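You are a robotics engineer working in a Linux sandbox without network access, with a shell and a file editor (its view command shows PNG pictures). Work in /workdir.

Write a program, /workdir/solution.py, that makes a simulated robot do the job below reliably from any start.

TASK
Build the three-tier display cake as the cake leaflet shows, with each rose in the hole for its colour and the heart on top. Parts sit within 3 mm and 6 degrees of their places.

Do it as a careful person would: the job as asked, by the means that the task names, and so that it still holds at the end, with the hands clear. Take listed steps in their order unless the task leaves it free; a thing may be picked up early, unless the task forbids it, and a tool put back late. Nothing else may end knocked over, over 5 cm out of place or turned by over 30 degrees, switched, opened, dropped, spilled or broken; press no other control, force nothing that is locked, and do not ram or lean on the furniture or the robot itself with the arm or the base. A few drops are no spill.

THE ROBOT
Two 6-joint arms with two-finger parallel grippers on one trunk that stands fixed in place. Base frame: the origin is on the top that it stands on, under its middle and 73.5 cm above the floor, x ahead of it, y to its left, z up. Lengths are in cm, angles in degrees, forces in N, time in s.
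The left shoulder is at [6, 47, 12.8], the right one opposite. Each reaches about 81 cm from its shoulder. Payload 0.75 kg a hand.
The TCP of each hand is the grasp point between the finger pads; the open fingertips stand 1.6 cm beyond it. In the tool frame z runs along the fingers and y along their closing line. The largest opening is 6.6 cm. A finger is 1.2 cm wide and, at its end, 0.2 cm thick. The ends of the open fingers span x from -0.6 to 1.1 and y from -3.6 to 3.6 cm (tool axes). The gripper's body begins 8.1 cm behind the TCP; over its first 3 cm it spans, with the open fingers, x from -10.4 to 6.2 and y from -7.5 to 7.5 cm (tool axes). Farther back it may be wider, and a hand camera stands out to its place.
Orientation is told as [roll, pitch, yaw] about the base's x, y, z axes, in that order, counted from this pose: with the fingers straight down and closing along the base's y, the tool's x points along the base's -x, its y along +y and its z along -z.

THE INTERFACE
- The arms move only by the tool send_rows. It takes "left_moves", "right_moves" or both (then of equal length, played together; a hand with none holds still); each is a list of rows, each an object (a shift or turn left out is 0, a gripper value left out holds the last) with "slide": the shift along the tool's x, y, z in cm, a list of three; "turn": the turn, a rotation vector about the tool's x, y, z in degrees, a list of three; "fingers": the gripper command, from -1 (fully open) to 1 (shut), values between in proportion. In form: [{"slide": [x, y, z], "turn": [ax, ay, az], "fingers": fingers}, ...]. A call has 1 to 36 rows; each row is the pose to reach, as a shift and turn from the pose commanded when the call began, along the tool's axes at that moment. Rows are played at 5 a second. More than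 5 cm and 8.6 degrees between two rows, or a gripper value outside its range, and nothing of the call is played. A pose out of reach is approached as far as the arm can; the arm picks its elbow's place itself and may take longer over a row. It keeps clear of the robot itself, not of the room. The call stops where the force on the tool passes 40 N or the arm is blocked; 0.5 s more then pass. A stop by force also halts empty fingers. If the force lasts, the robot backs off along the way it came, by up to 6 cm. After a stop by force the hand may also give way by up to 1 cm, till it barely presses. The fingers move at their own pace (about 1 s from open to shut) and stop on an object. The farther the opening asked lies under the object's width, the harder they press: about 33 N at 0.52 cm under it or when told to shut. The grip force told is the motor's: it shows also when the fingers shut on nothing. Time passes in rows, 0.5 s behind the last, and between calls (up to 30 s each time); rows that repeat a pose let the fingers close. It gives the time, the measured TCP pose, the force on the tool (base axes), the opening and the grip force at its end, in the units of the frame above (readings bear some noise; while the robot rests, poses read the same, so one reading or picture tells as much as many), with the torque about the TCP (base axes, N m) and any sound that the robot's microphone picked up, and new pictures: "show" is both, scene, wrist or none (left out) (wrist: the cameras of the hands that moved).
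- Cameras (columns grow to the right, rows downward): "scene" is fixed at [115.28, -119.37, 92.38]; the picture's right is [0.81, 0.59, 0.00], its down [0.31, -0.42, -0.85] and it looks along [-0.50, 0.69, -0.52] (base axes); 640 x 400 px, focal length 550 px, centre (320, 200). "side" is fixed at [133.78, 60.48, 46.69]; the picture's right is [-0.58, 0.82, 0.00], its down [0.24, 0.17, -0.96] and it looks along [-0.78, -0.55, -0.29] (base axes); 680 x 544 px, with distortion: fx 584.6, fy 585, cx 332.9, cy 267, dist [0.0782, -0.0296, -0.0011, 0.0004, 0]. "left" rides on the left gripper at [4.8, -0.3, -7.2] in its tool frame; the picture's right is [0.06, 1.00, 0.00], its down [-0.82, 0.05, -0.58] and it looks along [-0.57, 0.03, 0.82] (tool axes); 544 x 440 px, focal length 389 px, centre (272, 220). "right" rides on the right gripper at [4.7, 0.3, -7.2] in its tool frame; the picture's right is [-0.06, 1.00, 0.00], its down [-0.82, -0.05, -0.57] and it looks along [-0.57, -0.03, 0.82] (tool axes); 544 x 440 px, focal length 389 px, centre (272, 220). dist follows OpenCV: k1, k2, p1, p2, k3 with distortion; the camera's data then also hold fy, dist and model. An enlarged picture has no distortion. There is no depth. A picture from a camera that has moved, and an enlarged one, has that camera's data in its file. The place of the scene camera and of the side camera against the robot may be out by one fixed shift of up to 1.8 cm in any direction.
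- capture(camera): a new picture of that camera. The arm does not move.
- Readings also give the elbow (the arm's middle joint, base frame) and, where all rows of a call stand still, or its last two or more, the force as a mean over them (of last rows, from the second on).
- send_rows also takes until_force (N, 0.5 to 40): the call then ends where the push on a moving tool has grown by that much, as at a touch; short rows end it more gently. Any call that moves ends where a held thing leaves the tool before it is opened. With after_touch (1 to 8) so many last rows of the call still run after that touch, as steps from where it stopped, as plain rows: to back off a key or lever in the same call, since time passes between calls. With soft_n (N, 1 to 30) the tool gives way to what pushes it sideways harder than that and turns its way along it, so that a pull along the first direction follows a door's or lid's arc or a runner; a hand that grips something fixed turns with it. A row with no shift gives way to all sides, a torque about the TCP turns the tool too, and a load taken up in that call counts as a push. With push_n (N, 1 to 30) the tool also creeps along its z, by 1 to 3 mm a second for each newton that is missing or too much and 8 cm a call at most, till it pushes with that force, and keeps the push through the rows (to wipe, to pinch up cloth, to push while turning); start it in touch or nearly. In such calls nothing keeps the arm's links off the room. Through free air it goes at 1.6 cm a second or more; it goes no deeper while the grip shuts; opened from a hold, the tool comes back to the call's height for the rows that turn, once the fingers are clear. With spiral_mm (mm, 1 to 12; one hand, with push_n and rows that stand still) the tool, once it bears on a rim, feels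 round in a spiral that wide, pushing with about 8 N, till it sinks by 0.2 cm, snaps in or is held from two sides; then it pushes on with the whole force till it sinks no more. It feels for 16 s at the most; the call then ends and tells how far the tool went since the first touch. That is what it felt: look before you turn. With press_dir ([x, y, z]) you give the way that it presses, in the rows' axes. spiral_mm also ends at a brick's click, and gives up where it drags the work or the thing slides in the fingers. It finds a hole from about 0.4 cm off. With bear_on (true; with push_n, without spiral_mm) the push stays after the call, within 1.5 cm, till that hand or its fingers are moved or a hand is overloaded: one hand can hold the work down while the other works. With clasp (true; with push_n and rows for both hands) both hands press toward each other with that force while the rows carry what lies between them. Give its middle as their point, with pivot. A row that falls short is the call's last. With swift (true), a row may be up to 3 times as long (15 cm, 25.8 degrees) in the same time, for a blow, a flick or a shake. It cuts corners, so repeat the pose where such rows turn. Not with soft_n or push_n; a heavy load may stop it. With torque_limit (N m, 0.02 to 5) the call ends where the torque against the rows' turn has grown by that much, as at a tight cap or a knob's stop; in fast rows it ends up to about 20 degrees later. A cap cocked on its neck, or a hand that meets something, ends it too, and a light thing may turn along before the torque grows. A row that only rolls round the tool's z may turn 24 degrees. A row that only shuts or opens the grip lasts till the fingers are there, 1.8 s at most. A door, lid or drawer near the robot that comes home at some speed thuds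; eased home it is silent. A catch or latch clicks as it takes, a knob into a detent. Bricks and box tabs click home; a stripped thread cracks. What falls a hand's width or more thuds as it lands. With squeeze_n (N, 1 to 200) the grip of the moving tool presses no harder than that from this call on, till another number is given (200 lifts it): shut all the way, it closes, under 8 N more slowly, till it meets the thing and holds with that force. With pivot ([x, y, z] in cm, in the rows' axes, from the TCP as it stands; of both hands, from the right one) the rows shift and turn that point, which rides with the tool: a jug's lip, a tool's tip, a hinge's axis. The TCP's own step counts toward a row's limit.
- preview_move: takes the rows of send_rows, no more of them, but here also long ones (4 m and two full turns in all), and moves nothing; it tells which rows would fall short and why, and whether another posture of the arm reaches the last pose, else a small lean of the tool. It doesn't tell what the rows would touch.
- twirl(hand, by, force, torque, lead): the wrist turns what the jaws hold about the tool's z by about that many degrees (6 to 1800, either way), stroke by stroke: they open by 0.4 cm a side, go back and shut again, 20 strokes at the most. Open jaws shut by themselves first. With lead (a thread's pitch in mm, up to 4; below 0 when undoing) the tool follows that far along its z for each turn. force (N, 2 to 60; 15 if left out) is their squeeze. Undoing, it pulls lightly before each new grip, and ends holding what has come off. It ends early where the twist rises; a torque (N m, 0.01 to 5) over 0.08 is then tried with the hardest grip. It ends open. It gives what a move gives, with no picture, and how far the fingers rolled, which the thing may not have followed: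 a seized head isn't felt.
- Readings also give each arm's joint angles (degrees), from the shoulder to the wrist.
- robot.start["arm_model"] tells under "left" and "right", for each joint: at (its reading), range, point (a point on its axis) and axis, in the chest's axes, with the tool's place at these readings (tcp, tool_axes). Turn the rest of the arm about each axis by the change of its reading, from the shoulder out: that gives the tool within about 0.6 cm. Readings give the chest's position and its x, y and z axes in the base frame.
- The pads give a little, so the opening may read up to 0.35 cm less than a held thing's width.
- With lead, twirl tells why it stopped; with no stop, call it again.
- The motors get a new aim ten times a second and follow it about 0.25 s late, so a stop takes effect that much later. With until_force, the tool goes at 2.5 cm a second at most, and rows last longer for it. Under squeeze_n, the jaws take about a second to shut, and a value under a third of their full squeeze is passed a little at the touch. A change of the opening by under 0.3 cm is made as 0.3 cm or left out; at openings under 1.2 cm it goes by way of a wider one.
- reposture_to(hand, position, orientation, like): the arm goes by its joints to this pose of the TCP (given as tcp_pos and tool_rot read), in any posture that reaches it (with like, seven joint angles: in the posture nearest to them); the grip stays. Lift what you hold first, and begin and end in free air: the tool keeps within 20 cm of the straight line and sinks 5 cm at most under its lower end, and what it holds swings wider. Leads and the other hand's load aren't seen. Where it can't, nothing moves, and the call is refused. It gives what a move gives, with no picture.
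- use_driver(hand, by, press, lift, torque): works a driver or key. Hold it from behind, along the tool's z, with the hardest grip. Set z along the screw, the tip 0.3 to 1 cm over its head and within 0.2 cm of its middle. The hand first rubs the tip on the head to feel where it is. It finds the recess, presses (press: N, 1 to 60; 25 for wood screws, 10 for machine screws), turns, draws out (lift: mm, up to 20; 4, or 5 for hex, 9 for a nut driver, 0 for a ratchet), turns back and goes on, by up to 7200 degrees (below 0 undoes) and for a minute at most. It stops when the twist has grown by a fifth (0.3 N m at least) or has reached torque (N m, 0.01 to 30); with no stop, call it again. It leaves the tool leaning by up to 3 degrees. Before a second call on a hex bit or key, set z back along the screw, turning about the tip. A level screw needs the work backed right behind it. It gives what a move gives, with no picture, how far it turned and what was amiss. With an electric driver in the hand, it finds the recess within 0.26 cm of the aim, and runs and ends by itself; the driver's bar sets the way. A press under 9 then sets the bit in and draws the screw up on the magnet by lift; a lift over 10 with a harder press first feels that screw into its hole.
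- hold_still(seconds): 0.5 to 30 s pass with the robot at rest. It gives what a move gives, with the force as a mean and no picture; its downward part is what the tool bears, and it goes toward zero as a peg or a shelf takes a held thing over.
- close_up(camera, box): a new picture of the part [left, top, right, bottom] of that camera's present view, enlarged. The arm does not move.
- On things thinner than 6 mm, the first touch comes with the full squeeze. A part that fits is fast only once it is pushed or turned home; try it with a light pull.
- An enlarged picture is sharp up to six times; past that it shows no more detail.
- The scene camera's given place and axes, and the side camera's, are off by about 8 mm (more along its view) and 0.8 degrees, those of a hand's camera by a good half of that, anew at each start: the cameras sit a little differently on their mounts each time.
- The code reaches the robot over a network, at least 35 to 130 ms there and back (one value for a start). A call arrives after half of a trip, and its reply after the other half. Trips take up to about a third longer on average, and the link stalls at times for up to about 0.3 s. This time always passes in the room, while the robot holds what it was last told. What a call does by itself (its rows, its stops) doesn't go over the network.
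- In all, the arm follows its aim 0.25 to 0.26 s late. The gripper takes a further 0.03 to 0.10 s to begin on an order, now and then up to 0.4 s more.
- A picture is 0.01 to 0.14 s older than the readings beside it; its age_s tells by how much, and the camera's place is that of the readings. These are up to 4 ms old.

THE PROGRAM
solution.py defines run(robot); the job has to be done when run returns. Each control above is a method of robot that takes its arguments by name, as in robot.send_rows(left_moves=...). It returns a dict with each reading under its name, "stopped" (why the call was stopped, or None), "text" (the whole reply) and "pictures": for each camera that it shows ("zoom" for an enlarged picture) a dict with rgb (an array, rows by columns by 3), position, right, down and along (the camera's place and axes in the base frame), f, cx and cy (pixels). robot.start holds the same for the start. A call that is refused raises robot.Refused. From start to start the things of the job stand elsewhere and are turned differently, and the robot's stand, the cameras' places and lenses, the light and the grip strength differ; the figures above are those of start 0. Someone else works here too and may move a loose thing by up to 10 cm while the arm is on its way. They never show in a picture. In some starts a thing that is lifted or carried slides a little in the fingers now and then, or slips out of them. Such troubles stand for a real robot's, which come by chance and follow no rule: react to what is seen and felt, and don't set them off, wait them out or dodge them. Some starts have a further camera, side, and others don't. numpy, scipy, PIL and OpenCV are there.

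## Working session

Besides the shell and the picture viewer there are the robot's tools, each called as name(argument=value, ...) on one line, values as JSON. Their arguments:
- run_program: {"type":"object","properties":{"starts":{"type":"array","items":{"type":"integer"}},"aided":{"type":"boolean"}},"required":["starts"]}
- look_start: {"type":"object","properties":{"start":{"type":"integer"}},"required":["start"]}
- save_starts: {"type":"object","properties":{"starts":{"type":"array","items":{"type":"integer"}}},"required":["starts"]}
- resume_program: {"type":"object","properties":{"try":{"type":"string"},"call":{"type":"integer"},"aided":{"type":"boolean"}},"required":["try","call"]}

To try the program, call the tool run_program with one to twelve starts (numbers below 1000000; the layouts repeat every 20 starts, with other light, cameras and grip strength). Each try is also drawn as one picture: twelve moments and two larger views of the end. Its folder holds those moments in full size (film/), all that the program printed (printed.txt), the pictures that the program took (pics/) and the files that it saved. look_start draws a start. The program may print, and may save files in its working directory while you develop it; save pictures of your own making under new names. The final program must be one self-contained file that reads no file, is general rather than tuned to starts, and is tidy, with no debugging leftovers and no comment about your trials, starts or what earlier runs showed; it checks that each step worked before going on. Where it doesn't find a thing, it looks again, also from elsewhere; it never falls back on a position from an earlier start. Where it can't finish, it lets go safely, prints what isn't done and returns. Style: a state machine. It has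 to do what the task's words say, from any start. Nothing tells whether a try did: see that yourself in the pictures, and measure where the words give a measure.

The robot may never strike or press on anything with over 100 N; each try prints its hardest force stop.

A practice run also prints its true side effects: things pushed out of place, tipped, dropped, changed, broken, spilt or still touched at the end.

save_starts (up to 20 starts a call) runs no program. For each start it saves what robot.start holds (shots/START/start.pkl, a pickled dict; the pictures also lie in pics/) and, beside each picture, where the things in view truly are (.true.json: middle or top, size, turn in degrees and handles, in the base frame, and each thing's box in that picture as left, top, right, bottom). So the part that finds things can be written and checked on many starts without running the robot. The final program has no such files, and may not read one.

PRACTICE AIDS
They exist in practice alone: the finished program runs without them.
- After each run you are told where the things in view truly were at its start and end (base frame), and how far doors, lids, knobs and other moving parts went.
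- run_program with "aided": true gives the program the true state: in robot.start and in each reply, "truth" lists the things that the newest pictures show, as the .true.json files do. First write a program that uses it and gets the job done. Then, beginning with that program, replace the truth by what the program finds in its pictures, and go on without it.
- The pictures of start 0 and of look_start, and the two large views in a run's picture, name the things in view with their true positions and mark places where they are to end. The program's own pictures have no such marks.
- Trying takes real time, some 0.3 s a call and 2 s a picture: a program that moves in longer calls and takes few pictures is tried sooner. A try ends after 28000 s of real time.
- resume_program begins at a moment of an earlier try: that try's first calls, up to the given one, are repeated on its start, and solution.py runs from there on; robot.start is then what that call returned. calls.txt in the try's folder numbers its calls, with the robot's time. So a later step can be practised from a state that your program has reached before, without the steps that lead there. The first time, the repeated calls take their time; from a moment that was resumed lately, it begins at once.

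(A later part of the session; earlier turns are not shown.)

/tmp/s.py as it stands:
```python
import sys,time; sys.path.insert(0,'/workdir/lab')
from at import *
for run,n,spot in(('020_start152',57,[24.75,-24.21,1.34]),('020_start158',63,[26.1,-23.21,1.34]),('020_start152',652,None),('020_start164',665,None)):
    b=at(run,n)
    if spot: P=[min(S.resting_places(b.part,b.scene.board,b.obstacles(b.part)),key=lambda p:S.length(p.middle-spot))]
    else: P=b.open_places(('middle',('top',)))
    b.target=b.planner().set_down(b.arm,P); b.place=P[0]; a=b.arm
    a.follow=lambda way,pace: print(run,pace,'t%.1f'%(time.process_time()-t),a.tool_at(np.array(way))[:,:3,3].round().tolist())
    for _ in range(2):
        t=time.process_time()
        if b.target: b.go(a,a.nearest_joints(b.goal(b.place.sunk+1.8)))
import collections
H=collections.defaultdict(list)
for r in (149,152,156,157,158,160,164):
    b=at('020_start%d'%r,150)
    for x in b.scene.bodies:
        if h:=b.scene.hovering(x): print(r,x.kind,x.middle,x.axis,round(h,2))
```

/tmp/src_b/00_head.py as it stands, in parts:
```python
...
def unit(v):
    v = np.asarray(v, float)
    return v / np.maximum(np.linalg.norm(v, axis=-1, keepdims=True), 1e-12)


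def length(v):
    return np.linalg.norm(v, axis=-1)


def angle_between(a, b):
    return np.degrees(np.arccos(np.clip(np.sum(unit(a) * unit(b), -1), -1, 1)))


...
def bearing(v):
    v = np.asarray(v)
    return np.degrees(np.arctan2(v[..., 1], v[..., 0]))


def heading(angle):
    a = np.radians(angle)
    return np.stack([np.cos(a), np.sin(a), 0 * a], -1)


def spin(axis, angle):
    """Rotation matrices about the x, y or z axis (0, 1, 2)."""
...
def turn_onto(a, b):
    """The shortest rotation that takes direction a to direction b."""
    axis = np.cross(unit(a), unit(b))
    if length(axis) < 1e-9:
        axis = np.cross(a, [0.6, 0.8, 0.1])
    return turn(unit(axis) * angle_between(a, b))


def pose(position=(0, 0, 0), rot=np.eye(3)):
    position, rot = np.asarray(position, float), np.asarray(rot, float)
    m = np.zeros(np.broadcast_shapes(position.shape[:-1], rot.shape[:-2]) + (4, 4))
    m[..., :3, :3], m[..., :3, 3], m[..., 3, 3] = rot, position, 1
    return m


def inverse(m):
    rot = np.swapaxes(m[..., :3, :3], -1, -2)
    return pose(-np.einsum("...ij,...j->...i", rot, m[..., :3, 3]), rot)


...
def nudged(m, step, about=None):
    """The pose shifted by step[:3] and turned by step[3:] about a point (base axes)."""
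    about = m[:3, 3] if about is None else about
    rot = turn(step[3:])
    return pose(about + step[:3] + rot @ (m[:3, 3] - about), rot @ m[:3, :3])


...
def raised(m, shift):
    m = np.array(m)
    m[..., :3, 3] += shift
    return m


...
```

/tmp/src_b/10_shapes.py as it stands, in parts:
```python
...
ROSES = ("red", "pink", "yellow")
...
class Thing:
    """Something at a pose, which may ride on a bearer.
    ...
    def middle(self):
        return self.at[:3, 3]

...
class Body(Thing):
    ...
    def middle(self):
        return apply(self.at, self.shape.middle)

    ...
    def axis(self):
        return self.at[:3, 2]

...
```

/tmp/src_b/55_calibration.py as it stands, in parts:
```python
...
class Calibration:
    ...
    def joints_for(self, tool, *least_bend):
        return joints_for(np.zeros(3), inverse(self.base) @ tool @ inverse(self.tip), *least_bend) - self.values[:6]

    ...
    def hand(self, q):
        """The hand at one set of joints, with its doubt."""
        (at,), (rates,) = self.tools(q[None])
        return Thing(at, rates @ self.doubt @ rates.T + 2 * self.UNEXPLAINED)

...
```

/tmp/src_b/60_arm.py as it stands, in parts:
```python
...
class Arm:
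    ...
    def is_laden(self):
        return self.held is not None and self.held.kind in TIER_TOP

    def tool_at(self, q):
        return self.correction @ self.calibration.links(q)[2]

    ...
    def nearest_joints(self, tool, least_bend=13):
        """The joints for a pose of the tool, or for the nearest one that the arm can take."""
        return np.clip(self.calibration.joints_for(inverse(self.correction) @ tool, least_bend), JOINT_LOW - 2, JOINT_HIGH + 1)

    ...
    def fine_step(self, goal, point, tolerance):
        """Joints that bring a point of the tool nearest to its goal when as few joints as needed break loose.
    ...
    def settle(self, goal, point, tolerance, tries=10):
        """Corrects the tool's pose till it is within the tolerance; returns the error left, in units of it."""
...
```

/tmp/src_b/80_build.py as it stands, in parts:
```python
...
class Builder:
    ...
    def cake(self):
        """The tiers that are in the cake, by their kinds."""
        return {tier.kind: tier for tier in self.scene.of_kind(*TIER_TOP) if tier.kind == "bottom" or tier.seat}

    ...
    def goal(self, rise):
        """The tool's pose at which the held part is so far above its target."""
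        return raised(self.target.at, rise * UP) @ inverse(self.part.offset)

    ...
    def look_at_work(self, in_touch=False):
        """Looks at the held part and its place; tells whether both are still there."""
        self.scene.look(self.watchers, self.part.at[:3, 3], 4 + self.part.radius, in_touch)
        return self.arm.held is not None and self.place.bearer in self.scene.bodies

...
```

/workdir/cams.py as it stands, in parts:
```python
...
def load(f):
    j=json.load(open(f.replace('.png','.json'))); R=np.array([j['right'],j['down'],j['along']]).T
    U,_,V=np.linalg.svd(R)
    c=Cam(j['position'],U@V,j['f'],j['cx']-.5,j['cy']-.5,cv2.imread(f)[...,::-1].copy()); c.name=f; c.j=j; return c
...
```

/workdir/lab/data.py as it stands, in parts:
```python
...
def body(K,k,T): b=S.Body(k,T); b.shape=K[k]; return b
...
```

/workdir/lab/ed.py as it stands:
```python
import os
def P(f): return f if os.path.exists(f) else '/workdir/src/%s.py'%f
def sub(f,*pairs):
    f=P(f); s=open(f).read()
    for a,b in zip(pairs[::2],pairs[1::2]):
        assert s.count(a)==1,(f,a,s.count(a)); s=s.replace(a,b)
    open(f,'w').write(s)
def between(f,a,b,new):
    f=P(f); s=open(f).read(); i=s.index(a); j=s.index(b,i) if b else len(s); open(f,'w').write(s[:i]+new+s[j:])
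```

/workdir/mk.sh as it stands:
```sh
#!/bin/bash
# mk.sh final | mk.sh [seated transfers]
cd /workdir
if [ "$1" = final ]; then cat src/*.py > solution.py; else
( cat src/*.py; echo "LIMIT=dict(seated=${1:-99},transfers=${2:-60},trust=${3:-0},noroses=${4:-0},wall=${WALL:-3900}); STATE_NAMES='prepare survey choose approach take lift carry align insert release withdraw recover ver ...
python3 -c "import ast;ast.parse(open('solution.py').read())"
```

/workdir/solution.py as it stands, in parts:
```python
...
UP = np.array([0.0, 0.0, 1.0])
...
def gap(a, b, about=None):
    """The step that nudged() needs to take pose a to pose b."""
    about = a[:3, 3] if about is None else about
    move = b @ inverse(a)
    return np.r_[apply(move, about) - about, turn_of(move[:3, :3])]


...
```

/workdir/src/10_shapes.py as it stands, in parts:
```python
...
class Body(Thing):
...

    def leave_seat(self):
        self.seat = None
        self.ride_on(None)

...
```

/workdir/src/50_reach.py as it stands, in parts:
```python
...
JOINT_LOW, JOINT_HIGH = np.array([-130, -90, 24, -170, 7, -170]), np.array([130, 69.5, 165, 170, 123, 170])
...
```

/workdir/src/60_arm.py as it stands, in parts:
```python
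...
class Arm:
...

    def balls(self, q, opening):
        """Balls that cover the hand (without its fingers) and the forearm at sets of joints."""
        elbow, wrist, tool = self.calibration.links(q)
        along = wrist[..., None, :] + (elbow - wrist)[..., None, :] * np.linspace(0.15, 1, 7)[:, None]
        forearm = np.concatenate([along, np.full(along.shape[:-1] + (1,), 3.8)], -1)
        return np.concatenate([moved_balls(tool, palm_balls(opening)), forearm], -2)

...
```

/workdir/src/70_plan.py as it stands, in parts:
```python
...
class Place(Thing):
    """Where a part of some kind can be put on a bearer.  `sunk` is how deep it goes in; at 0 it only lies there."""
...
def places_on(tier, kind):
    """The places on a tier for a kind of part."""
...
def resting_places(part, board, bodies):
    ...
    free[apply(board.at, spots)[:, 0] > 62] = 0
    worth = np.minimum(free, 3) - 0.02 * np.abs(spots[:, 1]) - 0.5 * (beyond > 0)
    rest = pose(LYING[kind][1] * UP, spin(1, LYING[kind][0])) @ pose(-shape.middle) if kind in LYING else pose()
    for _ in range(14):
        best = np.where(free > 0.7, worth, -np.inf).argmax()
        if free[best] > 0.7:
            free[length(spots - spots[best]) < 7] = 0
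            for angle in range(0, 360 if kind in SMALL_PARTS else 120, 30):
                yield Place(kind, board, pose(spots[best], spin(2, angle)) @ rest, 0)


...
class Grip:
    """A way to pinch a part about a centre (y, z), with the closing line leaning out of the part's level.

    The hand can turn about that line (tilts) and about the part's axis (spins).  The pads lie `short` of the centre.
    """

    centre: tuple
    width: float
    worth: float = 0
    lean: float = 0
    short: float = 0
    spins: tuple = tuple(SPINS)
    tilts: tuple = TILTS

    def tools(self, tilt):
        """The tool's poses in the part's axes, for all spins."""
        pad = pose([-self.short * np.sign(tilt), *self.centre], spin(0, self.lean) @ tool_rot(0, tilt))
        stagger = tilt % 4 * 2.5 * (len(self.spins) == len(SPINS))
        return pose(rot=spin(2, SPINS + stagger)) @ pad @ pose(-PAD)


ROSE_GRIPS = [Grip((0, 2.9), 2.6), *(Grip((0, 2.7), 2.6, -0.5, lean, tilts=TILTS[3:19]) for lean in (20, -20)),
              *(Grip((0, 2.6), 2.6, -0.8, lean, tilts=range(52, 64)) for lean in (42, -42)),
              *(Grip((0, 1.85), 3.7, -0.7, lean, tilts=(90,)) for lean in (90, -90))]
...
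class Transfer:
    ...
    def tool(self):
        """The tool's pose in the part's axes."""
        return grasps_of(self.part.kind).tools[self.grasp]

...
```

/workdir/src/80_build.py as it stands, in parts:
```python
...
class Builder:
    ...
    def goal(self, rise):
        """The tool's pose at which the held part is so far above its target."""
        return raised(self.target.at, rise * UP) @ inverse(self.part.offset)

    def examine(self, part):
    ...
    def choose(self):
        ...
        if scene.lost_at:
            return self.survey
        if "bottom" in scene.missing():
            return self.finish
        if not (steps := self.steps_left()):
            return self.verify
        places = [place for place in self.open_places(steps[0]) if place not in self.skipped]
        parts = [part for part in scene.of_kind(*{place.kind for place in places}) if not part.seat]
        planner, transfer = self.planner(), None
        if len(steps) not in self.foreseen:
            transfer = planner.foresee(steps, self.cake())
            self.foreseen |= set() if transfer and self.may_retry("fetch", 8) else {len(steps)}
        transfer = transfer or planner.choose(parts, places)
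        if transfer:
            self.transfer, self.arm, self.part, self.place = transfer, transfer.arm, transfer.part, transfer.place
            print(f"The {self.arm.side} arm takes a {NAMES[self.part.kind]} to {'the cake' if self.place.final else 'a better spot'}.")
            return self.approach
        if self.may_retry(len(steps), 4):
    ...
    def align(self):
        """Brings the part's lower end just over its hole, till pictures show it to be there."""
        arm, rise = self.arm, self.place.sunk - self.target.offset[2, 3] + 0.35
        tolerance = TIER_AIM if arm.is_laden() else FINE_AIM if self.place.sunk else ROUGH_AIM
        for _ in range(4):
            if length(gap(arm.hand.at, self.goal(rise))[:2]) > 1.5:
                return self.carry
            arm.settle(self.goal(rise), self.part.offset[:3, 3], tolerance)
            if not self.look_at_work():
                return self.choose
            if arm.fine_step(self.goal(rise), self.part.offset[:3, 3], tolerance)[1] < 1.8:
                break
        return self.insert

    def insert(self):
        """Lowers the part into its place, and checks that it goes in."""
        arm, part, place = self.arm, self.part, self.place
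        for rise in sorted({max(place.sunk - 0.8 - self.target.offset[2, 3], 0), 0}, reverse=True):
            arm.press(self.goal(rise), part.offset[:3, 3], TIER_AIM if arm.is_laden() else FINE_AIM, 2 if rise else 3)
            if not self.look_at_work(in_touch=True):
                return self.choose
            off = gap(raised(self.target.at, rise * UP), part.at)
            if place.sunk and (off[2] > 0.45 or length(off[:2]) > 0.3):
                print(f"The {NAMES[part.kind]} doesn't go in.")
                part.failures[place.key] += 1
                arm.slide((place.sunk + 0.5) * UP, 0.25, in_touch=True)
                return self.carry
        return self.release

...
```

```bash
cd /workdir/lab && cat > e1.py <<'E'
from ed import *
sub('70_plan','''        stagger = tilt % 4 * 2.5 * (len(self.spins) == len(SPINS))
        return pose(rot=spin(2, SPINS + stagger)) @ pad @ pose(-PAD)''','''        return pose(rot=spin(2, SPINS + self.stagger * tilt)) @ pad @ pose(-PAD)''',
'''    tilts: tuple = TILTS

''','''    tilts: tuple = TILTS
    stagger: float = 0  # shifts the spins from one tilt to the next, so that a narrow gap isn't missed

''','tilts=range(52, 64))','tilts=range(52, 64), stagger=2.5)',
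'''                yield Place(kind, board, pose(spots[best], spin(2, angle)) @ rest, 0)
''','''                place = Place(kind, board, pose(spots[best], spin(2, angle)) @ rest, 0)
                if part.bearer or length(place.middle - part.at[:3, 3]) > 1.5:
                    yield place
''')
sub('10_shapes','''    def leave_seat(self):''','''    def level(self):
        """Rolls a round part that lies, which changes nothing, till its y axis is level like the fingers that take it."""
        if self.kind in ("pillar", *ROSES) and abs(self.axis[2]) < 0.95:
            self.at = pose(self.at[:3, 3], spin(2, bearing(self.axis)) @ spin(1, angle_between(self.axis, UP)))

    def leave_seat(self):''')
sub('80_build','''        planner, transfer = self.planner(), None
''','''        for body in scene.bodies:
            body.level()
        planner, transfer = self.planner(), None
''','''        """The tool's pose at which the held part is so far above its target."""
        return raised(self.target.at, rise * UP) @ inverse(self.part.offset)
''','''        """The tool's pose at which the held part is so far above its target.  At the end of the reach the part leans a little."""
        at, across = raised(self.target.at, rise * UP), heading(self.arm.q[0] - 90)
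        leans = [0] if self.arm.is_laden() else np.arange(0, 5.1, 0.5)
        tools = np.array([nudged(at, np.r_[0, 0, 0, lean * across]) for lean in leans]) @ inverse(self.part.offset)
        return tools[np.minimum(self.arm.joints_for(tools)[:, 2], JOINT_LOW[2] + 6).argmax()]
''')
sub('80_build','heading(self.arm.q[0] - 90)','unit(np.cross(self.target.middle - self.arm.shoulder, UP))')
E
python3 e1.py; grep -n "^ROSES" ../src/*.py; cat ../src/55_calibration.py; cat > t1.py <<'E'
from at import *
b=at('023_start223',249); a=b.arm; print(a.q, a.held.kind, a.calibration.values.round(1))
pl=max(S.places_on(b.cake()['bottom'],'pink'),key=lambda p:p.middle[0])
b.target=S.Thing(S.pose(pl.middle,S.turn_onto(b.part.axis,S.UP)@b.part.at[:3,:3]),bearer=pl)
for r in (3.5,2,0):
    g=b.goal(r); print(a.joints_for(S.raised(b.target.at,r*S.UP)@S.inverse(b.part.offset)),a.joints_for(g),a.nearest_joints(g),(g@b.part.offset)[:3,2])
E
python3 t1.py
```

```text
../src/10_shapes.py:11:ROSES = ("red", "pink", "yellow")

# ---------------------------------------------------------------------------------------------- calibration

class Calibration:
    """What an arm's readings miss, learnt from where pictures show its hand to be.

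    The values are the joints' offsets, a step of the arm's base and a step of the tool.
    """

    USUAL = np.r_[np.zeros(12), -0.155, np.zeros(5)]
    DEVIATION = np.array([0.9, 0.3, 0.4, 2.6, 1.4, 2.5, 1.6, 1.6, 0.15, 0.25, 0.3, 0.01, 0.04, 0.04, 0.05, 0.12, 0.08, 0.01])
    UNEXPLAINED = spread(0.03, 0.09)

    def __init__(self, shoulder):
        self.shoulder = shoulder
        self.sightings = {}
        self.take(self.USUAL)
        self.doubt = np.diag(self.DEVIATION ** 2)

    def take(self, values):
        self.values = values
        self.base, self.tip = pose(self.shoulder + values[6:9], turn(values[9:12])), pose(values[12:15], turn(values[15:]))

    def links(self, q):
        elbow, wrist, tool = links(np.zeros(3), q + self.values[:6])
        return apply(self.base, elbow), apply(self.base, wrist), self.base @ tool @ self.tip

    def joints_for(self, tool, *least_bend):
        return joints_for(np.zeros(3), inverse(self.base) @ tool @ inverse(self.tip), *least_bend) - self.values[:6]

    def tools(self, q):
        """The tool's poses at sets of joints, and how they change with the values."""
        values, poses = self.values, []
        for step in np.vstack([1e-3 * np.eye(len(values)), np.zeros(len(values))]):
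            self.take(values + step)
            poses.append(self.links(q)[2])
        return poses[-1], np.stack([steps_between(poses[-1], other) * 1e3 for other in poses[:-1]], -1)

    def hand(self, q):
        """The hand at one set of joints, with its doubt."""
        (at,), (rates,) = self.tools(q[None])
        return Thing(at, rates @ self.doubt @ rates.T + 2 * self.UNEXPLAINED)

    def learn(self, q, at, firmness):
        """Takes in a pose of the tool, with the inverse of its covariance.  It replaces one at like joints."""
        self.sightings[tuple(q // 3)] = q, at, firmness @ np.linalg.inv(np.eye(6) + self.UNEXPLAINED @ firmness)
        q, seen, firmness = map(np.array, zip(*self.sightings.values()))
        weight, prior = np.ones(len(q)), np.diag(self.DEVIATION ** -2)
        for repeat in range(4):
            expected, rates = self.tools(q)
            error = steps_between(expected, seen)
            if repeat:
                weight = 1 / (1 + np.einsum("ni,nij,nj->n", error, firmness, error) / 15)
            pull = np.swapaxes(rates, 1, 2) @ (firmness * weight[:, None, None])
            self.doubt = np.linalg.inv(prior + (pull @ rates).sum(0))
            self.take(self.values + self.doubt @ (np.einsum("nij,nj->i", pull, error) + prior @ (self.USUAL - self.values)))
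[39.31 59.2  28.78 -0.56 43.21 -0.31] pink [-0.5 -0.1  0.5  1.4  0.2 -1.7 -0.3 -0.   0.   0.1 -0.2 -0.  -0.1  0.   0.  -0.   0.  -0. ]
[39.27 66.49 10.94 -0.51 54.56 -0.12] [39.26 59.54 27.02 -0.25 40.43 -0.45] [39.26 59.54 27.02 -0.25 40.43 -0.45] [-0.07 -0.06  1.  ]
[39.27 67.86 10.94 -0.49 53.19 -0.14] [39.26 59.27 30.42 -0.17 37.3  -0.55] [39.26 59.27 30.42 -0.17 37.3  -0.55] [-0.07 -0.06  1.  ]
[39.27 69.7  10.94 -0.47 51.35 -0.18] [39.26 60.94 30.39 -0.16 36.65 -0.57] [39.26 60.94 30.39 -0.16 36.65 -0.57] [-0.05 -0.04  1.  ]
```

```bash
cd /workdir/lab && cat >> t1.py <<'E'
g=S.raised(b.target.at,2.02*S.UP)@S.inverse(b.part.offset); print(a.nearest_joints(g),S.gap(a.tool_at(a.nearest_joints(g)),g),S.gap(a.hand.at,g),a.fine_step(g,b.part.offset[:3,3],S.FINE_AIM))
E
python3 t1.py | tail -1; sed -n '/^\[232 /,/^\[254 /p' ../runs/023_start223/trace.txt | cut -c1-150
```

```text
[39.27 61.45 23.84 -0.4  46.69 -0.28] [ 0.91  0.73  0.23  0.    0.   -0.  ] [ 1.01  0.8   0.29 -0.36  0.72 -0.  ] (array([39.31, 59.2 , 28.78, -0.56, 42.91, -0.31]), np.float64(1.3266075084244415))
[232 t338 cpu77] align
   MISSED 233 [-0.11 -0.15 -1.33 -0.58  0.55 -0.17] q [39.41 58.69 34.4  -0.78 33.01  0.6 ] err [ 0.02  0.14  1.83 -0.37 -1.18  0.33] extra [ 0.16 -0.
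   MISSED 234 [ 0.15 -0.03  0.82  0.19 -0.21 -0.33] q [39.38 58.87 30.54 -1.21 35.6   1.55] err [-0.02  0.18 -1.76 -0.43  1.29  0.55] extra [ 0.15 -0.
   MISSED 242 [ 0.07  0.09  0.92  0.42 -0.46  0.15] q [39.29 59.4  29.47  0.08 36.23  0.04] err [-0.03 -0.08 -1.27  0.26  0.72 -0.27] extra [ 0.14 -0.
   look [243, 244] r fit 0.61 hand 0.01/0.1 | part a 0.68 d[0.22 0.29 0.01] 6 | to target [0.33 0.43 2.92] tilt 7.2
   look [248, 249] r fit 0.66 hand 0.04/0.1 | part a 0.70 d[0.   0.01 0.01] 0 | to target [-0.96 -0.78  1.73] tilt 0.7
[249 t355 cpu78] insert
   MISSED 250 [ 0.1   0.2   0.81  0.6  -0.5   0.16] q [39.33 60.56 27.07 -0.27 42.57 -0.49] err [ 0.02  0.28 -1.71  0.28  0.66 -0.18] extra [ 0.12 -0.
   look [252, 253] r fit 0.61 hand 0.08/0.2 | part a 0.65 d[-0.28 -0.18  0.15] 6 | to target [-0.99 -0.79  1.6 ] tilt 4.9
The pink rose doesn't go in.
[254 t362 cpu78] carry
```

```bash
cd /workdir/lab && cat > e1.py <<'E'
from ed import *
between('80_build','''        for _ in range(4):
            if length(gap(arm.hand.at, self.goal(rise))''','    def insert','''        for attempt in range(5):
            if length(gap(arm.hand.at, self.goal(rise))[:2]) > 1.5 or not arm.reaches(self.goal(rise)):
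                break
            arm.settle(self.goal(rise), self.part.offset[:3, 3], tolerance)
            if not self.look_at_work():
                return self.choose
            if arm.fine_step(self.goal(rise), self.part.offset[:3, 3], tolerance)[1] < max(1.8, 1.8 * attempt - 2):
                return self.insert if arm.reaches(self.goal(rise)) else self.carry
        return self.carry

''')
sub('60_arm','''    def balls(self, q, opening):''','''    def reaches(self, tool):
        return length(self.tool_at(self.nearest_joints(tool))[:3, 3] - tool[:3, 3]) < 0.2

    def balls(self, q, opening):''')
E
python3 e1.py; cd ..; WALL=4800 ./mk.sh 99 30 0 0; cat /tmp/l23.txt | cut -c1-50; free -m
```

```text
               total        used        free      shared  buff/cache   available
Mem:            3984         541        2898          13         798        3443
Swap:              0           0           0
```

run_program(starts=[230,231,232,233,234,235,243,242], aided=true)

```text
start 230: the program ran to its end; ended at 1187 s after 837 calls; force stops 0; side effects: none; picture: runs/024_start230/film.png
truly, at the start (base frame, cm): bottom tier middle [53.4, 0.2, 4.1], turned -17.0 degrees; pillar middle [33.5, -21.7, 1.4], turned -89.0 degrees; pillar middle [30.2, -31.0, 1.0], turned -93.0 degrees; pillar middle [42.8, -41.7, 1.0], turned -179.0 degrees; pillar middle [50.8, -36.1, 3.3], turned 0.0 degrees; pillar middle [51.4, -17.4, 3.3], turned -16.0 degrees; red rose middle [66.7, -23.7, 3.0], turned -101.0 degrees; red rose middle [56.8, -32.5, 2.3], turned 77.0 degrees; middle tier middle [43.5, 22.5, 4.9], turned 90.0 degrees; red rose middle [44.0, 41.1, 1.8], turned 74.0 degrees; pink rose middle [50.2, -21.9, 2.3], turned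 -61.0 degrees; pink rose middle [66.6, -28.7, 3.0], turned 172.0 degrees; pillar middle [65.3, -17.2, 4.5], turned -138.0 degrees; pink rose middle [44.8, 36.2, 3.0], turned -70.0 degrees; yellow rose middle [69.8, -9.4, 1.8], turned 148.0 degrees; yellow rose middle [39.8, -11.8, 3.0], turned -98.0 degrees
truly, at the end (base frame, cm): bottom tier middle [53.4, 0.2, 4.1], turned -17.0 degrees; pillar middle [48.9, -0.9, 8.5], turned -156.0 degrees; pillar middle [50.6, -0.5, 17.6], turned 174.0 degrees; pillar middle [55.5, -2.0, 17.6], turned -53.0 degrees; pillar middle [56.5, -3.2, 8.5], turned 19.0 degrees; pillar middle [54.4, 2.9, 17.6], turned 77.0 degrees; red rose middle [46.0, -1.6, 7.2], turned -88.0 degrees; red rose middle [58.6, -5.4, 7.2], turned -32.0 degrees; middle tier middle [53.5, 0.1, 14.7], turned 103.0 degrees; red rose middle [55.6, 7.4, 7.2], turned 66.0 degrees; pink rose middle [51.2, -7.1, 7.2], turned -5.0 degrees; pink rose middle [48.2, 5.7, 7.2], turned 137.0 degrees; pillar middle [54.8, 4.6, 8.5], turned -100.0 degrees; pink rose middle [60.8, 1.9, 7.2], turned 49.0 degrees; yellow rose middle [52.2, -4.1, 16.3], turned -178.0 degrees; yellow rose middle [50.5, 3.4, 16.3], turned 19.0 degrees
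seated 18 visits {'survey': 1, 'approach': 20, 'recover': 0} calls 837 cpu 183 MB 389

start 231: the program ran to its end; ended at 1046 s after 724 calls; force stops 0; side effects: none; picture: runs/024_start231/film.png
truly, at the start (base frame, cm): bottom tier middle [42.5, -2.5, 4.1], turned 90.0 degrees; pillar middle [39.1, -15.8, 4.5], turned -112.0 degrees; pillar middle [47.8, -39.8, 4.5], turned -106.0 degrees; pillar middle [62.9, -23.9, 4.5], turned 47.0 degrees; pillar middle [41.0, -39.6, 2.8], turned 177.0 degrees; pillar middle [40.9, -18.4, 2.2], turned -78.0 degrees; red rose middle [58.4, -10.8, 3.0], turned -100.0 degrees; red rose middle [30.3, -36.8, 1.8], turned -19.0 degrees; middle tier middle [37.4, 17.8, 4.9], turned 95.0 degrees; red rose middle [49.9, 11.9, 3.0], turned 13.0 degrees; pink rose middle [46.5, -18.9, 3.0], turned 148.0 degrees; pink rose middle [59.6, -33.6, 3.0], turned 156.0 degrees; pillar middle [61.6, -6.4, 4.5], turned -51.0 degrees; pink rose middle [57.7, 20.7, 3.0], turned 28.0 degrees; yellow rose middle [57.9, -41.2, 1.8], turned 158.0 degrees; yellow rose middle [64.7, -11.0, 1.8], turned 27.0 degrees
truly, at the end (base frame, cm): bottom tier middle [42.5, -2.5, 4.1], turned 90.0 degrees; pillar middle [44.1, 0.0, 17.6], turned -106.0 degrees; pillar middle [44.8, -6.4, 8.5], turned -6.0 degrees; pillar middle [37.9, -2.4, 8.5], turned 113.0 degrees; pillar middle [44.0, -5.0, 17.6], turned 160.0 degrees; pillar middle [39.7, -2.4, 17.6], turned 12.0 degrees; red rose middle [34.9, -2.5, 7.2], turned -106.0 degrees; red rose middle [46.3, -9.0, 7.2], turned -17.0 degrees; middle tier middle [42.5, -2.5, 14.7], turned -151.0 degrees; red rose middle [46.3, 4.1, 7.2], turned 6.0 degrees; pink rose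 middle [38.7, -9.1, 7.2], turned 172.0 degrees; pink rose middle [50.1, -2.5, 7.2], turned 171.0 degrees; pillar middle [44.9, 1.5, 8.5], turned -41.0 degrees; pink rose middle [38.7, 4.1, 7.2], turned -4.0 degrees; yellow rose middle [40.3, -6.2, 16.3], turned -146.0 degrees; yellow rose middle [46.9, -2.5, 16.3], turned 55.0 degrees
seated 18 visits {'survey': 1, 'approach': 18, 'recover': 0} calls 724 cpu 176 MB 406

start 232: the program ran to its end; ended at 1127 s after 788 calls; force stops 0; side effects: none; picture: runs/024_start232/film.png
truly, at the start (base frame, cm): bottom tier middle [42.5, 2.5, 4.1], turned 90.0 degrees; pillar middle [31.2, -31.1, 4.5], turned -29.0 degrees; pillar middle [47.6, -35.0, 4.5], turned -69.0 degrees; pillar middle [61.4, -25.8, 4.5], turned -1.0 degrees; pillar middle [63.6, -18.8, 4.5], turned 15.0 degrees; pillar middle [41.3, -34.0, 4.5], turned 22.0 degrees; red rose middle [62.0, -14.2, 3.0], turned -89.0 degrees; red rose middle [61.2, -33.4, 3.0], turned 165.0 degrees; middle tier middle [41.5, 23.6, 4.9], turned 92.0 degrees; red rose middle [59.7, 11.3, 3.0], turned -120.0 degrees; pink rose middle [32.6, -18.2, 3.0], turned 13.0 degrees; pink rose middle [51.5, -22.5, 2.9], turned -161.0 degrees; pillar middle [41.5, -12.8, 4.5], turned -84.0 degrees; pink rose middle [56.1, 35.4, 3.0], turned 82.0 degrees; yellow rose middle [52.2, -14.2, 3.0], turned 41.0 degrees; yellow rose middle [57.2, -9.4, 3.0], turned 176.0 degrees
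truly, at the end (base frame, cm): bottom tier middle [42.5, 2.5, 4.1], turned 90.0 degrees; pillar middle [39.7, 2.5, 17.6], turned -32.0 degrees; pillar middle [44.1, 5.1, 17.6], turned 100.0 degrees; pillar middle [44.9, 6.5, 8.5], turned 60.0 degrees; pillar middle [38.0, 2.6, 8.5], turned 51.0 degrees; pillar middle [44.1, 0.1, 17.6], turned 133.0 degrees; red rose middle [34.9, 2.5, 7.2], turned -67.0 degrees; red rose middle [46.4, -4.1, 7.2], turned 156.0 degrees; middle tier middle [42.6, 2.6, 14.7], turned 90.0 degrees; red rose middle [46.4, 9.1, 7.2], turned -147.0 degrees; pink rose middle [38.8, -4.1, 7.2], turned -6.0 degrees; pink rose middle [50.2, 2.6, 7.2], turned -164.0 degrees; pillar middle [44.9, -1.5, 8.5], turned -62.0 degrees; pink rose middle [38.7, 9.1, 7.2], turned 62.0 degrees; yellow rose middle [40.5, -1.2, 16.3], turned 27.0 degrees; yellow rose middle [40.4, 6.4, 16.3], turned -157.0 degrees
seated 18 visits {'survey': 1, 'approach': 22, 'recover': 0} calls 788 cpu 207 MB 403

start 233: the program ran to its end; ended at 1033 s after 751 calls; force stops 0; side effects: none; picture: runs/024_start233/film.png
truly, at the start (base frame, cm): bottom tier middle [42.5, -2.5, 4.1], turned 90.0 degrees; pillar middle [57.5, -3.6, 4.5], turned 23.0 degrees; pillar middle [46.4, -21.7, 4.5], turned 145.0 degrees; pillar middle [62.1, -23.3, 2.2], turned -90.0 degrees; pillar middle [41.9, -50.6, 1.0], turned -84.0 degrees; pillar middle [60.5, -33.0, 4.5], turned 39.0 degrees; red rose middle [38.8, -23.9, 2.6], turned 161.0 degrees; red rose middle [52.2, -28.7, 3.0], turned -144.0 degrees; middle tier middle [38.5, 18.3, 4.9], turned 80.0 degrees; red rose middle [58.7, 9.3, 3.0], turned 65.0 degrees; pink rose middle [33.0, -25.3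, 3.0], turned 148.0 degrees; pink rose middle [61.7, -1.9, 3.0], turned 168.0 degrees; pillar middle [51.5, -19.1, 4.5], turned 28.0 degrees; pink rose middle [63.2, -10.7, 3.0], turned -70.0 degrees; yellow rose middle [41.8, -19.0, 3.0], turned 122.0 degrees; yellow rose middle [57.9, -9.3, 3.0], turned -98.0 degrees
truly, at the end (base frame, cm): bottom tier middle [42.5, -2.5, 4.1], turned 90.0 degrees; pillar middle [44.0, 0.0, 17.6], turned 10.0 degrees; pillar middle [37.9, -2.5, 8.5], turned 158.0 degrees; pillar middle [39.7, -2.5, 17.6], turned 75.0 degrees; pillar middle [44.0, -5.0, 17.6], turned 80.0 degrees; pillar middle [44.8, -6.5, 8.5], turned 91.0 degrees; red rose middle [46.3, 4.1, 7.2], turned -135.0 degrees; red rose middle [46.3, -9.0, 7.2], turned -28.0 degrees; middle tier middle [42.6, -2.5, 14.7], turned 90.0 degrees; red rose middle [34.9, -2.6, 7.2], turned 45.0 degrees; pink rose middle [38.7, -9.1, 7.2], turned 127.0 degrees; pink rose middle [38.7, 4.1, 7.2], turned 136.0 degrees; pillar middle [44.9, 1.5, 8.5], turned 24.0 degrees; pink rose middle [50.2, -2.5, 7.2], turned -33.0 degrees; yellow rose middle [47.0, -2.5, 16.3], turned 150.0 degrees; yellow rose middle [40.3, -6.3, 16.3], turned -63.0 degrees
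seated 18 visits {'survey': 1, 'approach': 19, 'recover': 0} calls 751 cpu 183 MB 385

start 234: the program ran to its end; ended at 992 s after 725 calls; force stops 0; side effects: none; picture: runs/024_start234/film.png
truly, at the start (base frame, cm): bottom tier middle [47.5, 2.5, 4.1], turned 90.0 degrees; pillar middle [33.5, -23.2, 1.4], turned 109.0 degrees; pillar middle [65.9, -4.8, 4.5], turned 61.0 degrees; pillar middle [54.3, -35.4, 4.5], turned 166.0 degrees; pillar middle [37.6, -16.7, 4.5], turned 73.0 degrees; pillar middle [64.0, -15.8, 4.5], turned 151.0 degrees; red rose middle [38.0, -12.6, 3.0], turned -105.0 degrees; red rose middle [54.9, -14.6, 3.0], turned 80.0 degrees; middle tier middle [43.5, 22.5, 4.9], turned 90.0 degrees; red rose middle [61.2, 32.7, 3.0], turned 120.0 degrees; pink rose middle [49.4, -14.7, 3.0], turned -72.0 degrees; pink rose middle [64.8, -21.2, 3.0], turned 30.0 degrees; pillar middle [45.5, -19.7, 4.1], turned -38.0 degrees; pink rose middle [63.5, 6.6, 3.0], turned 117.0 degrees; yellow rose middle [29.1, -31.2, 1.8], turned 33.0 degrees; yellow rose middle [50.4, -31.3, 2.3], turned -73.0 degrees
truly, at the end (base frame, cm): bottom tier middle [47.5, 2.5, 4.1], turned 90.0 degrees; pillar middle [49.0, 0.0, 17.6], turned -102.0 degrees; pillar middle [42.9, 2.5, 8.5], turned 90.0 degrees; pillar middle [44.7, 2.6, 17.6], turned -106.0 degrees; pillar middle [49.9, -1.5, 8.5], turned 84.0 degrees; pillar middle [49.9, 6.5, 8.5], turned 180.0 degrees; red rose middle [51.3, -4.1, 7.2], turned -90.0 degrees; red rose middle [39.9, 2.5, 7.2], turned 34.0 degrees; middle tier middle [47.6, 2.6, 14.7], turned -150.0 degrees; red rose middle [51.4, 9.1, 7.2], turned -35.0 degrees; pink rose middle [55.2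, 2.5, 7.2], turned -37.0 degrees; pink rose middle [43.7, -4.1, 7.2], turned 66.0 degrees; pillar middle [49.1, 5.0, 17.6], turned 35.0 degrees; pink rose middle [43.8, 9.1, 7.2], turned 79.0 degrees; yellow rose middle [45.4, 6.5, 16.3], turned 28.0 degrees; yellow rose middle [45.3, -1.2, 16.3], turned -107.0 degrees
seated 18 visits {'survey': 1, 'approach': 19, 'recover': 0} calls 725 cpu 180 MB 388

start 235: the program ran to its end; ended at 1071 s after 773 calls; force stops 0; side effects: none; picture: runs/024_start235/film.png
truly, at the start (base frame, cm): bottom tier middle [53.3, -4.6, 4.1], turned -50.0 degrees; pillar middle [33.6, -9.9, 4.5], turned 141.0 degrees; pillar middle [31.6, -29.2, 3.3], turned 171.0 degrees; pillar middle [33.7, -20.3, 4.5], turned 67.0 degrees; pillar middle [30.1, -36.5, 1.4], turned 137.0 degrees; pillar middle [48.5, -37.8, 4.5], turned -71.0 degrees; red rose middle [54.2, -40.4, 1.8], turned -44.0 degrees; red rose middle [62.3, -30.9, 3.0], turned 104.0 degrees; middle tier middle [40.2, 18.0, 4.9], turned 90.0 degrees; red rose middle [64.0, 33.0, 3.0], turned -111.0 degrees; pink rose middle [63.1, -25.9, 3.0], turned 18.0 degrees; pink rose middle [63.0, -38.8, 3.0], turned -80.0 degrees; pillar middle [34.7, -3.5, 4.5], turned 51.0 degrees; pink rose middle [61.6, 28.0, 3.0], turned -130.0 degrees; yellow rose middle [46.8, -32.8, 2.3], turned -92.0 degrees; yellow rose middle [52.8, -34.9, 3.0], turned 14.0 degrees
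truly, at the end (base frame, cm): bottom tier middle [53.3, -4.6, 4.1], turned -50.0 degrees; pillar middle [55.6, -2.9, 17.6], turned 90.0 degrees; pillar middle [50.7, -3.8, 17.6], turned -162.0 degrees; pillar middle [54.2, -9.2, 8.5], turned 17.0 degrees; pillar middle [53.9, -7.6, 17.6], turned -90.0 degrees; pillar middle [49.0, -3.1, 8.5], turned -6.0 degrees; red rose middle [59.2, 0.3, 7.2], turned -36.0 degrees; red rose middle [54.7, -12.2, 7.2], turned 127.0 degrees; middle tier middle [53.4, -4.7, 14.7], turned -170.0 degrees; red rose middle [46.2, -2.0, 7.2], turned -103.0 degrees; pink rose middle [47.5, -9.6, 7.2], turned 44.0 degrees; pink rose middle [60.5, -7.2, 7.2], turned -51.0 degrees; pillar middle [56.9, -1.7, 8.5], turned 92.0 degrees; pink rose middle [51.9, 2.8, 7.2], turned 120.0 degrees; yellow rose middle [50.1, -7.5, 16.3], turned 146.0 degrees; yellow rose middle [57.5, -6.2, 16.3], turned 12.0 degrees
seated 18 visits {'survey': 2, 'approach': 21, 'recover': 0} calls 773 cpu 189 MB 371

start 243: the program ran to its end; ended at 1002 s after 723 calls; force stops 0; side effects: none; picture: runs/024_start243/film.png
truly, at the start (base frame, cm): bottom tier middle [57.4, 0.5, 4.1], turned 90.0 degrees; pillar middle [66.8, -17.3, 4.5], turned -137.0 degrees; pillar middle [62.5, -13.8, 4.5], turned -35.0 degrees; pillar middle [39.3, 5.6, 4.5], turned -115.0 degrees; pillar middle [36.6, -31.1, 4.5], turned 62.0 degrees; pillar middle [38.9, -1.8, 4.5], turned -21.0 degrees; red rose middle [47.3, -36.1, 1.8], turned 152.0 degrees; red rose middle [54.9, -15.7, 3.0], turned 86.0 degrees; middle tier middle [43.5, 22.5, 4.9], turned 90.0 degrees; red rose middle [43.7, 8.9, 3.0], turned 134.0 degrees; pink rose middle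 [64.7, -29.1, 3.0], turned -64.0 degrees; pink rose middle [57.0, -40.2, 1.0], turned 82.0 degrees; pillar middle [31.8, -35.4, 1.0], turned -89.0 degrees; pink rose middle [62.6, 41.5, 1.8], turned -13.0 degrees; yellow rose middle [69.5, -24.9, 1.8], turned 73.0 degrees; yellow rose middle [39.6, -36.1, 1.8], turned 95.0 degrees
truly, at the end (base frame, cm): bottom tier middle [51.6, -1.4, 4.1], turned 89.0 degrees; pillar middle [53.8, -5.4, 8.5], turned -125.0 degrees; pillar middle [47.0, -1.2, 8.5], turned -5.0 degrees; pillar middle [54.0, 2.6, 8.5], turned -92.0 degrees; pillar middle [48.7, -1.3, 17.6], turned 159.0 degrees; pillar middle [53.2, 1.1, 17.6], turned -33.0 degrees; red rose middle [55.2, -8.1, 7.2], turned 144.0 degrees; red rose middle [44.0, -1.2, 7.2], turned 43.0 degrees; middle tier middle [51.6, -1.3, 14.7], turned -152.0 degrees; red rose middle [55.6, 5.1, 7.2], turned 85.0 degrees; pink rose middle [59.2, -1.5, 7.2], turned 26.0 degrees; pink rose middle [47.7, -7.8, 7.2], turned 79.0 degrees; pillar middle [53.0, -3.9, 17.6], turned 122.0 degrees; pink rose middle [47.9, 5.3, 7.2], turned -50.0 degrees; yellow rose middle [49.3, -5.1, 16.3], turned 107.0 degrees; yellow rose middle [56.0, -1.4, 16.3], turned 46.0 degrees
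seated 18 visits {'survey': 2, 'approach': 19, 'recover': 0} calls 723 cpu 174 MB 362

start 242: the program ran to its end; ended at 1117 s after 799 calls; force stops 0; side effects: none; picture: runs/024_start242/film.png
truly, at the start (base frame, cm): bottom tier middle [53.5, 2.1, 4.1], turned 96.0 degrees; pillar middle [50.9, -27.3, 4.5], turned -156.0 degrees; pillar middle [36.9, -21.6, 4.5], turned 95.0 degrees; pillar middle [60.0, -33.4, 4.5], turned 9.0 degrees; pillar middle [36.5, -27.4, 4.5], turned -94.0 degrees; pillar middle [66.8, -19.0, 4.5], turned 37.0 degrees; red rose middle [69.2, -25.2, 1.7], turned 165.0 degrees; red rose middle [51.2, -22.0, 3.0], turned 118.0 degrees; middle tier middle [43.5, 22.5, 4.9], turned 90.0 degrees; red rose middle [69.5, 27.7, 1.8], turned -133.0 degrees; pink rose middle [68.0, -1.0, 3.0], turned 73.0 degrees; pink rose middle [43.8, -22.9, 2.6], turned -142.0 degrees; pillar middle [39.1, -36.1, 3.3], turned -5.0 degrees; pink rose middle [53.3, 21.0, 3.0], turned 63.0 degrees; yellow rose middle [56.9, -29.8, 2.3], turned 89.0 degrees; yellow rose middle [51.8, -13.3, 3.0], turned -114.0 degrees
truly, at the end (base frame, cm): bottom tier middle [53.5, 2.1, 4.1], turned 96.0 degrees; pillar middle [56.2, -1.6, 8.5], turned -131.0 degrees; pillar middle [50.6, 1.8, 17.6], turned -167.0 degrees; pillar middle [49.0, 1.7, 8.5], turned 12.0 degrees; pillar middle [55.2, -0.2, 17.6], turned -108.0 degrees; pillar middle [55.4, 6.3, 8.5], turned 92.0 degrees; red rose middle [46.0, 1.3, 7.2], turned 156.0 degrees; red rose middle [58.0, -4.1, 7.2], turned -152.0 degrees; middle tier middle [53.5, 2.2, 14.7], turned -24.0 degrees; red rose middle [56.6, 9.0, 7.2], turned -161.0 degrees; pink rose middle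 [49.0, 8.2, 7.2], turned 168.0 degrees; pink rose middle [50.4, -4.8, 7.2], turned -127.0 degrees; pillar middle [54.7, 4.8, 17.6], turned 4.0 degrees; pink rose middle [61.1, 2.8, 7.2], turned 163.0 degrees; yellow rose middle [51.8, -1.9, 16.3], turned -162.0 degrees; yellow rose middle [50.9, 5.7, 16.3], turned -51.0 degrees
seated 18 visits {'survey': 2, 'approach': 20, 'recover': 0} calls 799 cpu 194 MB 376
```

```bash
cd /workdir/lab && tail -1 /tmp/l23.txt; (nohup python3 l2.py d24a 024_start230 024_start231 024_start232 024_start233 024_start234 024_start235 024_start242 024_start243 > /tmp/l24.txt 2>&1 &); cat tr.sh; python3 final_truth.py ../runs/024* | cut -c1-200; for r in 243 230 231 232 233 234 235 242; do echo == $r; sed -i 's/^   MISSED/#MISSED/' /dev/null 2>/dev/null; ./tr.sh 024_start$r 130 | grep -v MISSED | grep -v "verify\|finish\|^$" ; done 2>&1 | head -120; python3 - <<'E'
import pickle,numpy as np
L=pickle.load(open('/workdir/runs/024_start243/log.pkl','rb')); p=None
for d in L:
    t=[t for t in d.get('truth') or [] if t['name']=='bottom tier']
    if t and t[0]['centre']!=p: p=t[0]['centre']; print(d['n'],d['call'],d.get('time_s'),p)
E
```

```text
1774.3173472881317
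#!/bin/bash
# condensed trace
grep -v "^   look" /workdir/runs/$1*/trace.txt | grep -v "\] \(take\|lift\|align\|insert\|release\|withdraw\|choose\|carry\|watch\|prepare\)" | grep -v "takes a .* to the cake" | sed 's/ cpu[0-9]*//; s/ tool z.*->/ ->/; s/  */ /g' | awk '/sits in its place/{printf " OK"; next}{printf "\n%s",$0}END{print ""}' | grep -v "approach.* OK$" | grep -v "^Not found: nothing" | cut -c1-${2:-170}
024_start230 836 837 Upil 0.17/0.09 t0 mid 0.14/0.14 t0 pil 0.07/0.07 t0 pin 0.06/0.06 t0 red 0.09/0.09 t0 yel 0.13/0.08 t0 yaw 0
024_start231 723 724 Upil 0.15/0.11 t0 mid 0.00/0.00 t0 pil 0.10/0.10 t0 pin 0.02/0.02 t0 red 0.08/0.08 t0 yel 0.11/0.10 t0 yaw -1
024_start232 787 788 Upil 0.19/0.10 t0 mid 0.14/0.14 t0 pil 0.14/0.14 t0 pin 0.14/0.14 t0 red 0.10/0.10 t0 yel 0.23/0.10 t0 yaw 0
024_start233 750 751 Upil 0.10/0.05 t0 mid 0.10/0.10 t0 pil 0.10/0.10 t0 pin 0.10/0.10 t0 red 0.10/0.10 t0 yel 0.10/0.10 t0 yaw 0
024_start234 724 725 Upil 0.15/0.12 t0 mid 0.14/0.14 t0 pil 0.10/0.10 t0 pin 0.10/0.10 t0 red 0.10/0.10 t0 yel 0.21/0.10 t0 yaw 0
024_start235 772 773 Upil 0.23/0.10 t0 mid 0.14/0.14 t0 pil 0.12/0.12 t0 pin 0.12/0.12 t0 red 0.14/0.14 t0 yel 0.19/0.08 t0 yaw 0
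024_start242 798 799 Upil 0.05/0.10 t0 mid 0.10/0.10 t0 pil 0.11/0.11 t0 pin 0.10/0.10 t0 red 0.06/0.06 t0 yel 0.09/0.12 t0 yaw 0
024_start243 722 723 Upil 0.11/0.10 t0 mid 0.10/0.10 t0 pil 0.12/0.12 t0 pin 0.12/0.12 t0 red 0.10/0.10 t0 yel 0.08/0.08 t0 yaw -1
== 243
[17 t22] survey
[40 t68] approach pillar [ 62.44 -13.77 4.52] axis [0. 0.01 1. ] -> [59.64 -3.46 5.21] safety 2.00 w 1.8
The bottom tier has to be found anew.
[54 t93] survey
[292 t409] approach pink [63.03 41.53 1.84] axis [-0.41 0.14 0.9 ] -> [47.91 5.4 5.36] safety 1.90 w 2.6
 REFIT pink d 0.24 57 fit 0.57 -> 0.79 0.5 [296, 297]
The cake is built.
== 230
[17 t23] survey
The right arm takes a yellow rose to a better spot.
[44 t79] approach yellow [ 38.37 -13.24 3.1 ] axis [-0.02 0.01 -1. ] -> [38.43 8.17 2.29] safety 0.68 w 2.6
 REFIT yellow d 1.04 134 fit 0.04 -> 0.65 0.6 [69, 70]
The right arm takes a pink rose to a better spot.
[71 t129] approach pink [ 48.66 -23.33 2.32] axis [0.89 0.46 0.01] -> [31.11 -8.5 1.09] safety 0.30 w 2.6
[430 t625] approach pink [32.13 -6.92 1.22] axis [0.46 0.89 0.09] -> [49.76 -8.48 5.34] safety 1.71 w 2.6
[623 t887] approach yellow [46.21 46.1 0.83] axis [ 0.26 -0.87 0.42] -> [56.19 -0.26 14.43] safety 1.16 w 2.6
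The yellow rose doesn't go in. OK
[704 t997] approach yellow [ 68.34 -10.85 1.77] axis [-0.02 -0.02 1. ] -> [50.63 -5.45 14.4 ] safety 1.16 w 2.6
The cake is built.
== 231
[17 t24] survey
[482 t710] approach yellow [65.86 -9.06 1.76] axis [0.01 0.01 1. ] -> [47.97 -0.43 14.42] safety 1.47 w 2.6
The cake is built.
== 232
[17 t22] survey
The right arm takes a pink rose to a better spot.
[47 t88] approach pink [ 51.18 -23.78 2.85] axis [-0.71 0.03 -0.71] -> [ 23.55 -23.69 1.09] safety 1.04 w 2.6
[210 t321] approach red [ 60.86 -34.69 2.98] axis [0.02 0.01 1. ] -> [45.98 -5.3 5.34] safety 1.90 w 2.6
 REFIT red d 5.43 164 fit 0.00 -> 0.71 0.3 [212, 213]
[214 t330] approach red [ 58.17 -30.02 2.31] axis [-0.37 0.81 0.46] -> [45.96 7.86 5.36] safety 1.68 w 2.6
 REFIT red d 0.25 142 fit 0.29 -> 0.70 0.5 [216, 217]
The right arm takes a red rose to a better spot.
[383 t557] approach red [ 57.92 -29.79 2.35] axis [-0.47 0.87 0.12] -> [ 34.31 -13.77 2.29] safety 1.37 w 2.6
The cake is built.
== 233
[17 t23] survey
[112 t169] approach pillar [ 47.58 -22.66 4.52] axis [0. 0.01 1. ] -> [39.06 -3.48 5.2 ] safety 2.00 w 1.8
The pillar doesn't go in. OK
[678 t925] approach heart [63.02 26.51 1.62] axis [ 0.17 -0.98 -0.1 ] -> [43.66 -3.5 25.03] safety 0.43 w 3.8
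The fingers stopped at 0.00 cm, not at about 3.8 cm.
The heart does not sit in its place.
The cake is built.
== 234
[17 t22] survey
The right arm takes a yellow rose to a better spot.
[44 t77] approach yellow [ 28.37 -32.21 1.71] axis [ 0.02 -0.03 -1. ] -> [ 29.82 -32.33 1.09] safety 0.25 w 2.6
[136 t202] approach pillar [65.22 -5.81 4.47] axis [-0.01 0. 1. ] -> [42.25 1.5 5.18] safety 2.00 w 1.8
The cake is built.
== 235
[17 t23] survey
[261 t356] approach pink [63.48 28.59 2.85] axis [0.02 0.01 1. ] -> [54.1 3.44 5.32] safety 1.90 w 2.6
The pink rose has to be found anew.
[265 t366] survey
The left arm takes a pink rose to a better spot.
[369 t500] approach pink [58.95 34.09 2.81] axis [ 0.04 0.11 -0.99] -> [38.42 -1.48 2.29] safety 0.08 w 2.6
The left arm takes a pink rose to a better spot.
[377 t522] approach pink [58.8 34.73 2.86] axis [ 0.03 0.03 -1. ] -> [41.18 0.11 2.29] safety 0.12 w 2.6
[481 t662] approach pillar [35.73 -9.55 4.39] axis [-0.03 -0.01 1. ] -> [57.66 -2.25 14.28] safety 2.00 w 1.8
The cake is built.
== 242
[17 t22] survey
The right arm takes a pink rose to a better spot.
[42 t76] approach pink [68.28 -1.32 3.01] axis [-0.01 0.03 1. ] -> [41.76 -6.96 2.29] safety 0.12 w 2.6
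[216 t324] approach pink [53.58 20.24 3.19] axis [-0.13 0.42 0.9 ] -> [61.37 2.62 5.35] safety 1.11 w 2.6
 REFIT pink d 0.17 146 fit 0.64 -> 0.78 0.5 [219, 220]
[529 t750] approach yellow [ 52.1 -13.53 2.97] axis [0.03 0.02 1. ] -> [51.26 5.43 14.43] safety 1.16 w 2.6
[584 t818] approach yellow [64.83 37.1 2.95] axis [-0. -0.06 1. ] -> [58.18 2.37 14.44] safety 1.25 w 2.6
The yellow rose does not sit in its place.
The yellow rose has to be found anew.
[689 t953] survey
The cake is built.
0 start 0.0 [57.4, 0.5, 4.1]
41 send_rows 77.1 [51.6, -1.4, 4.1]
```

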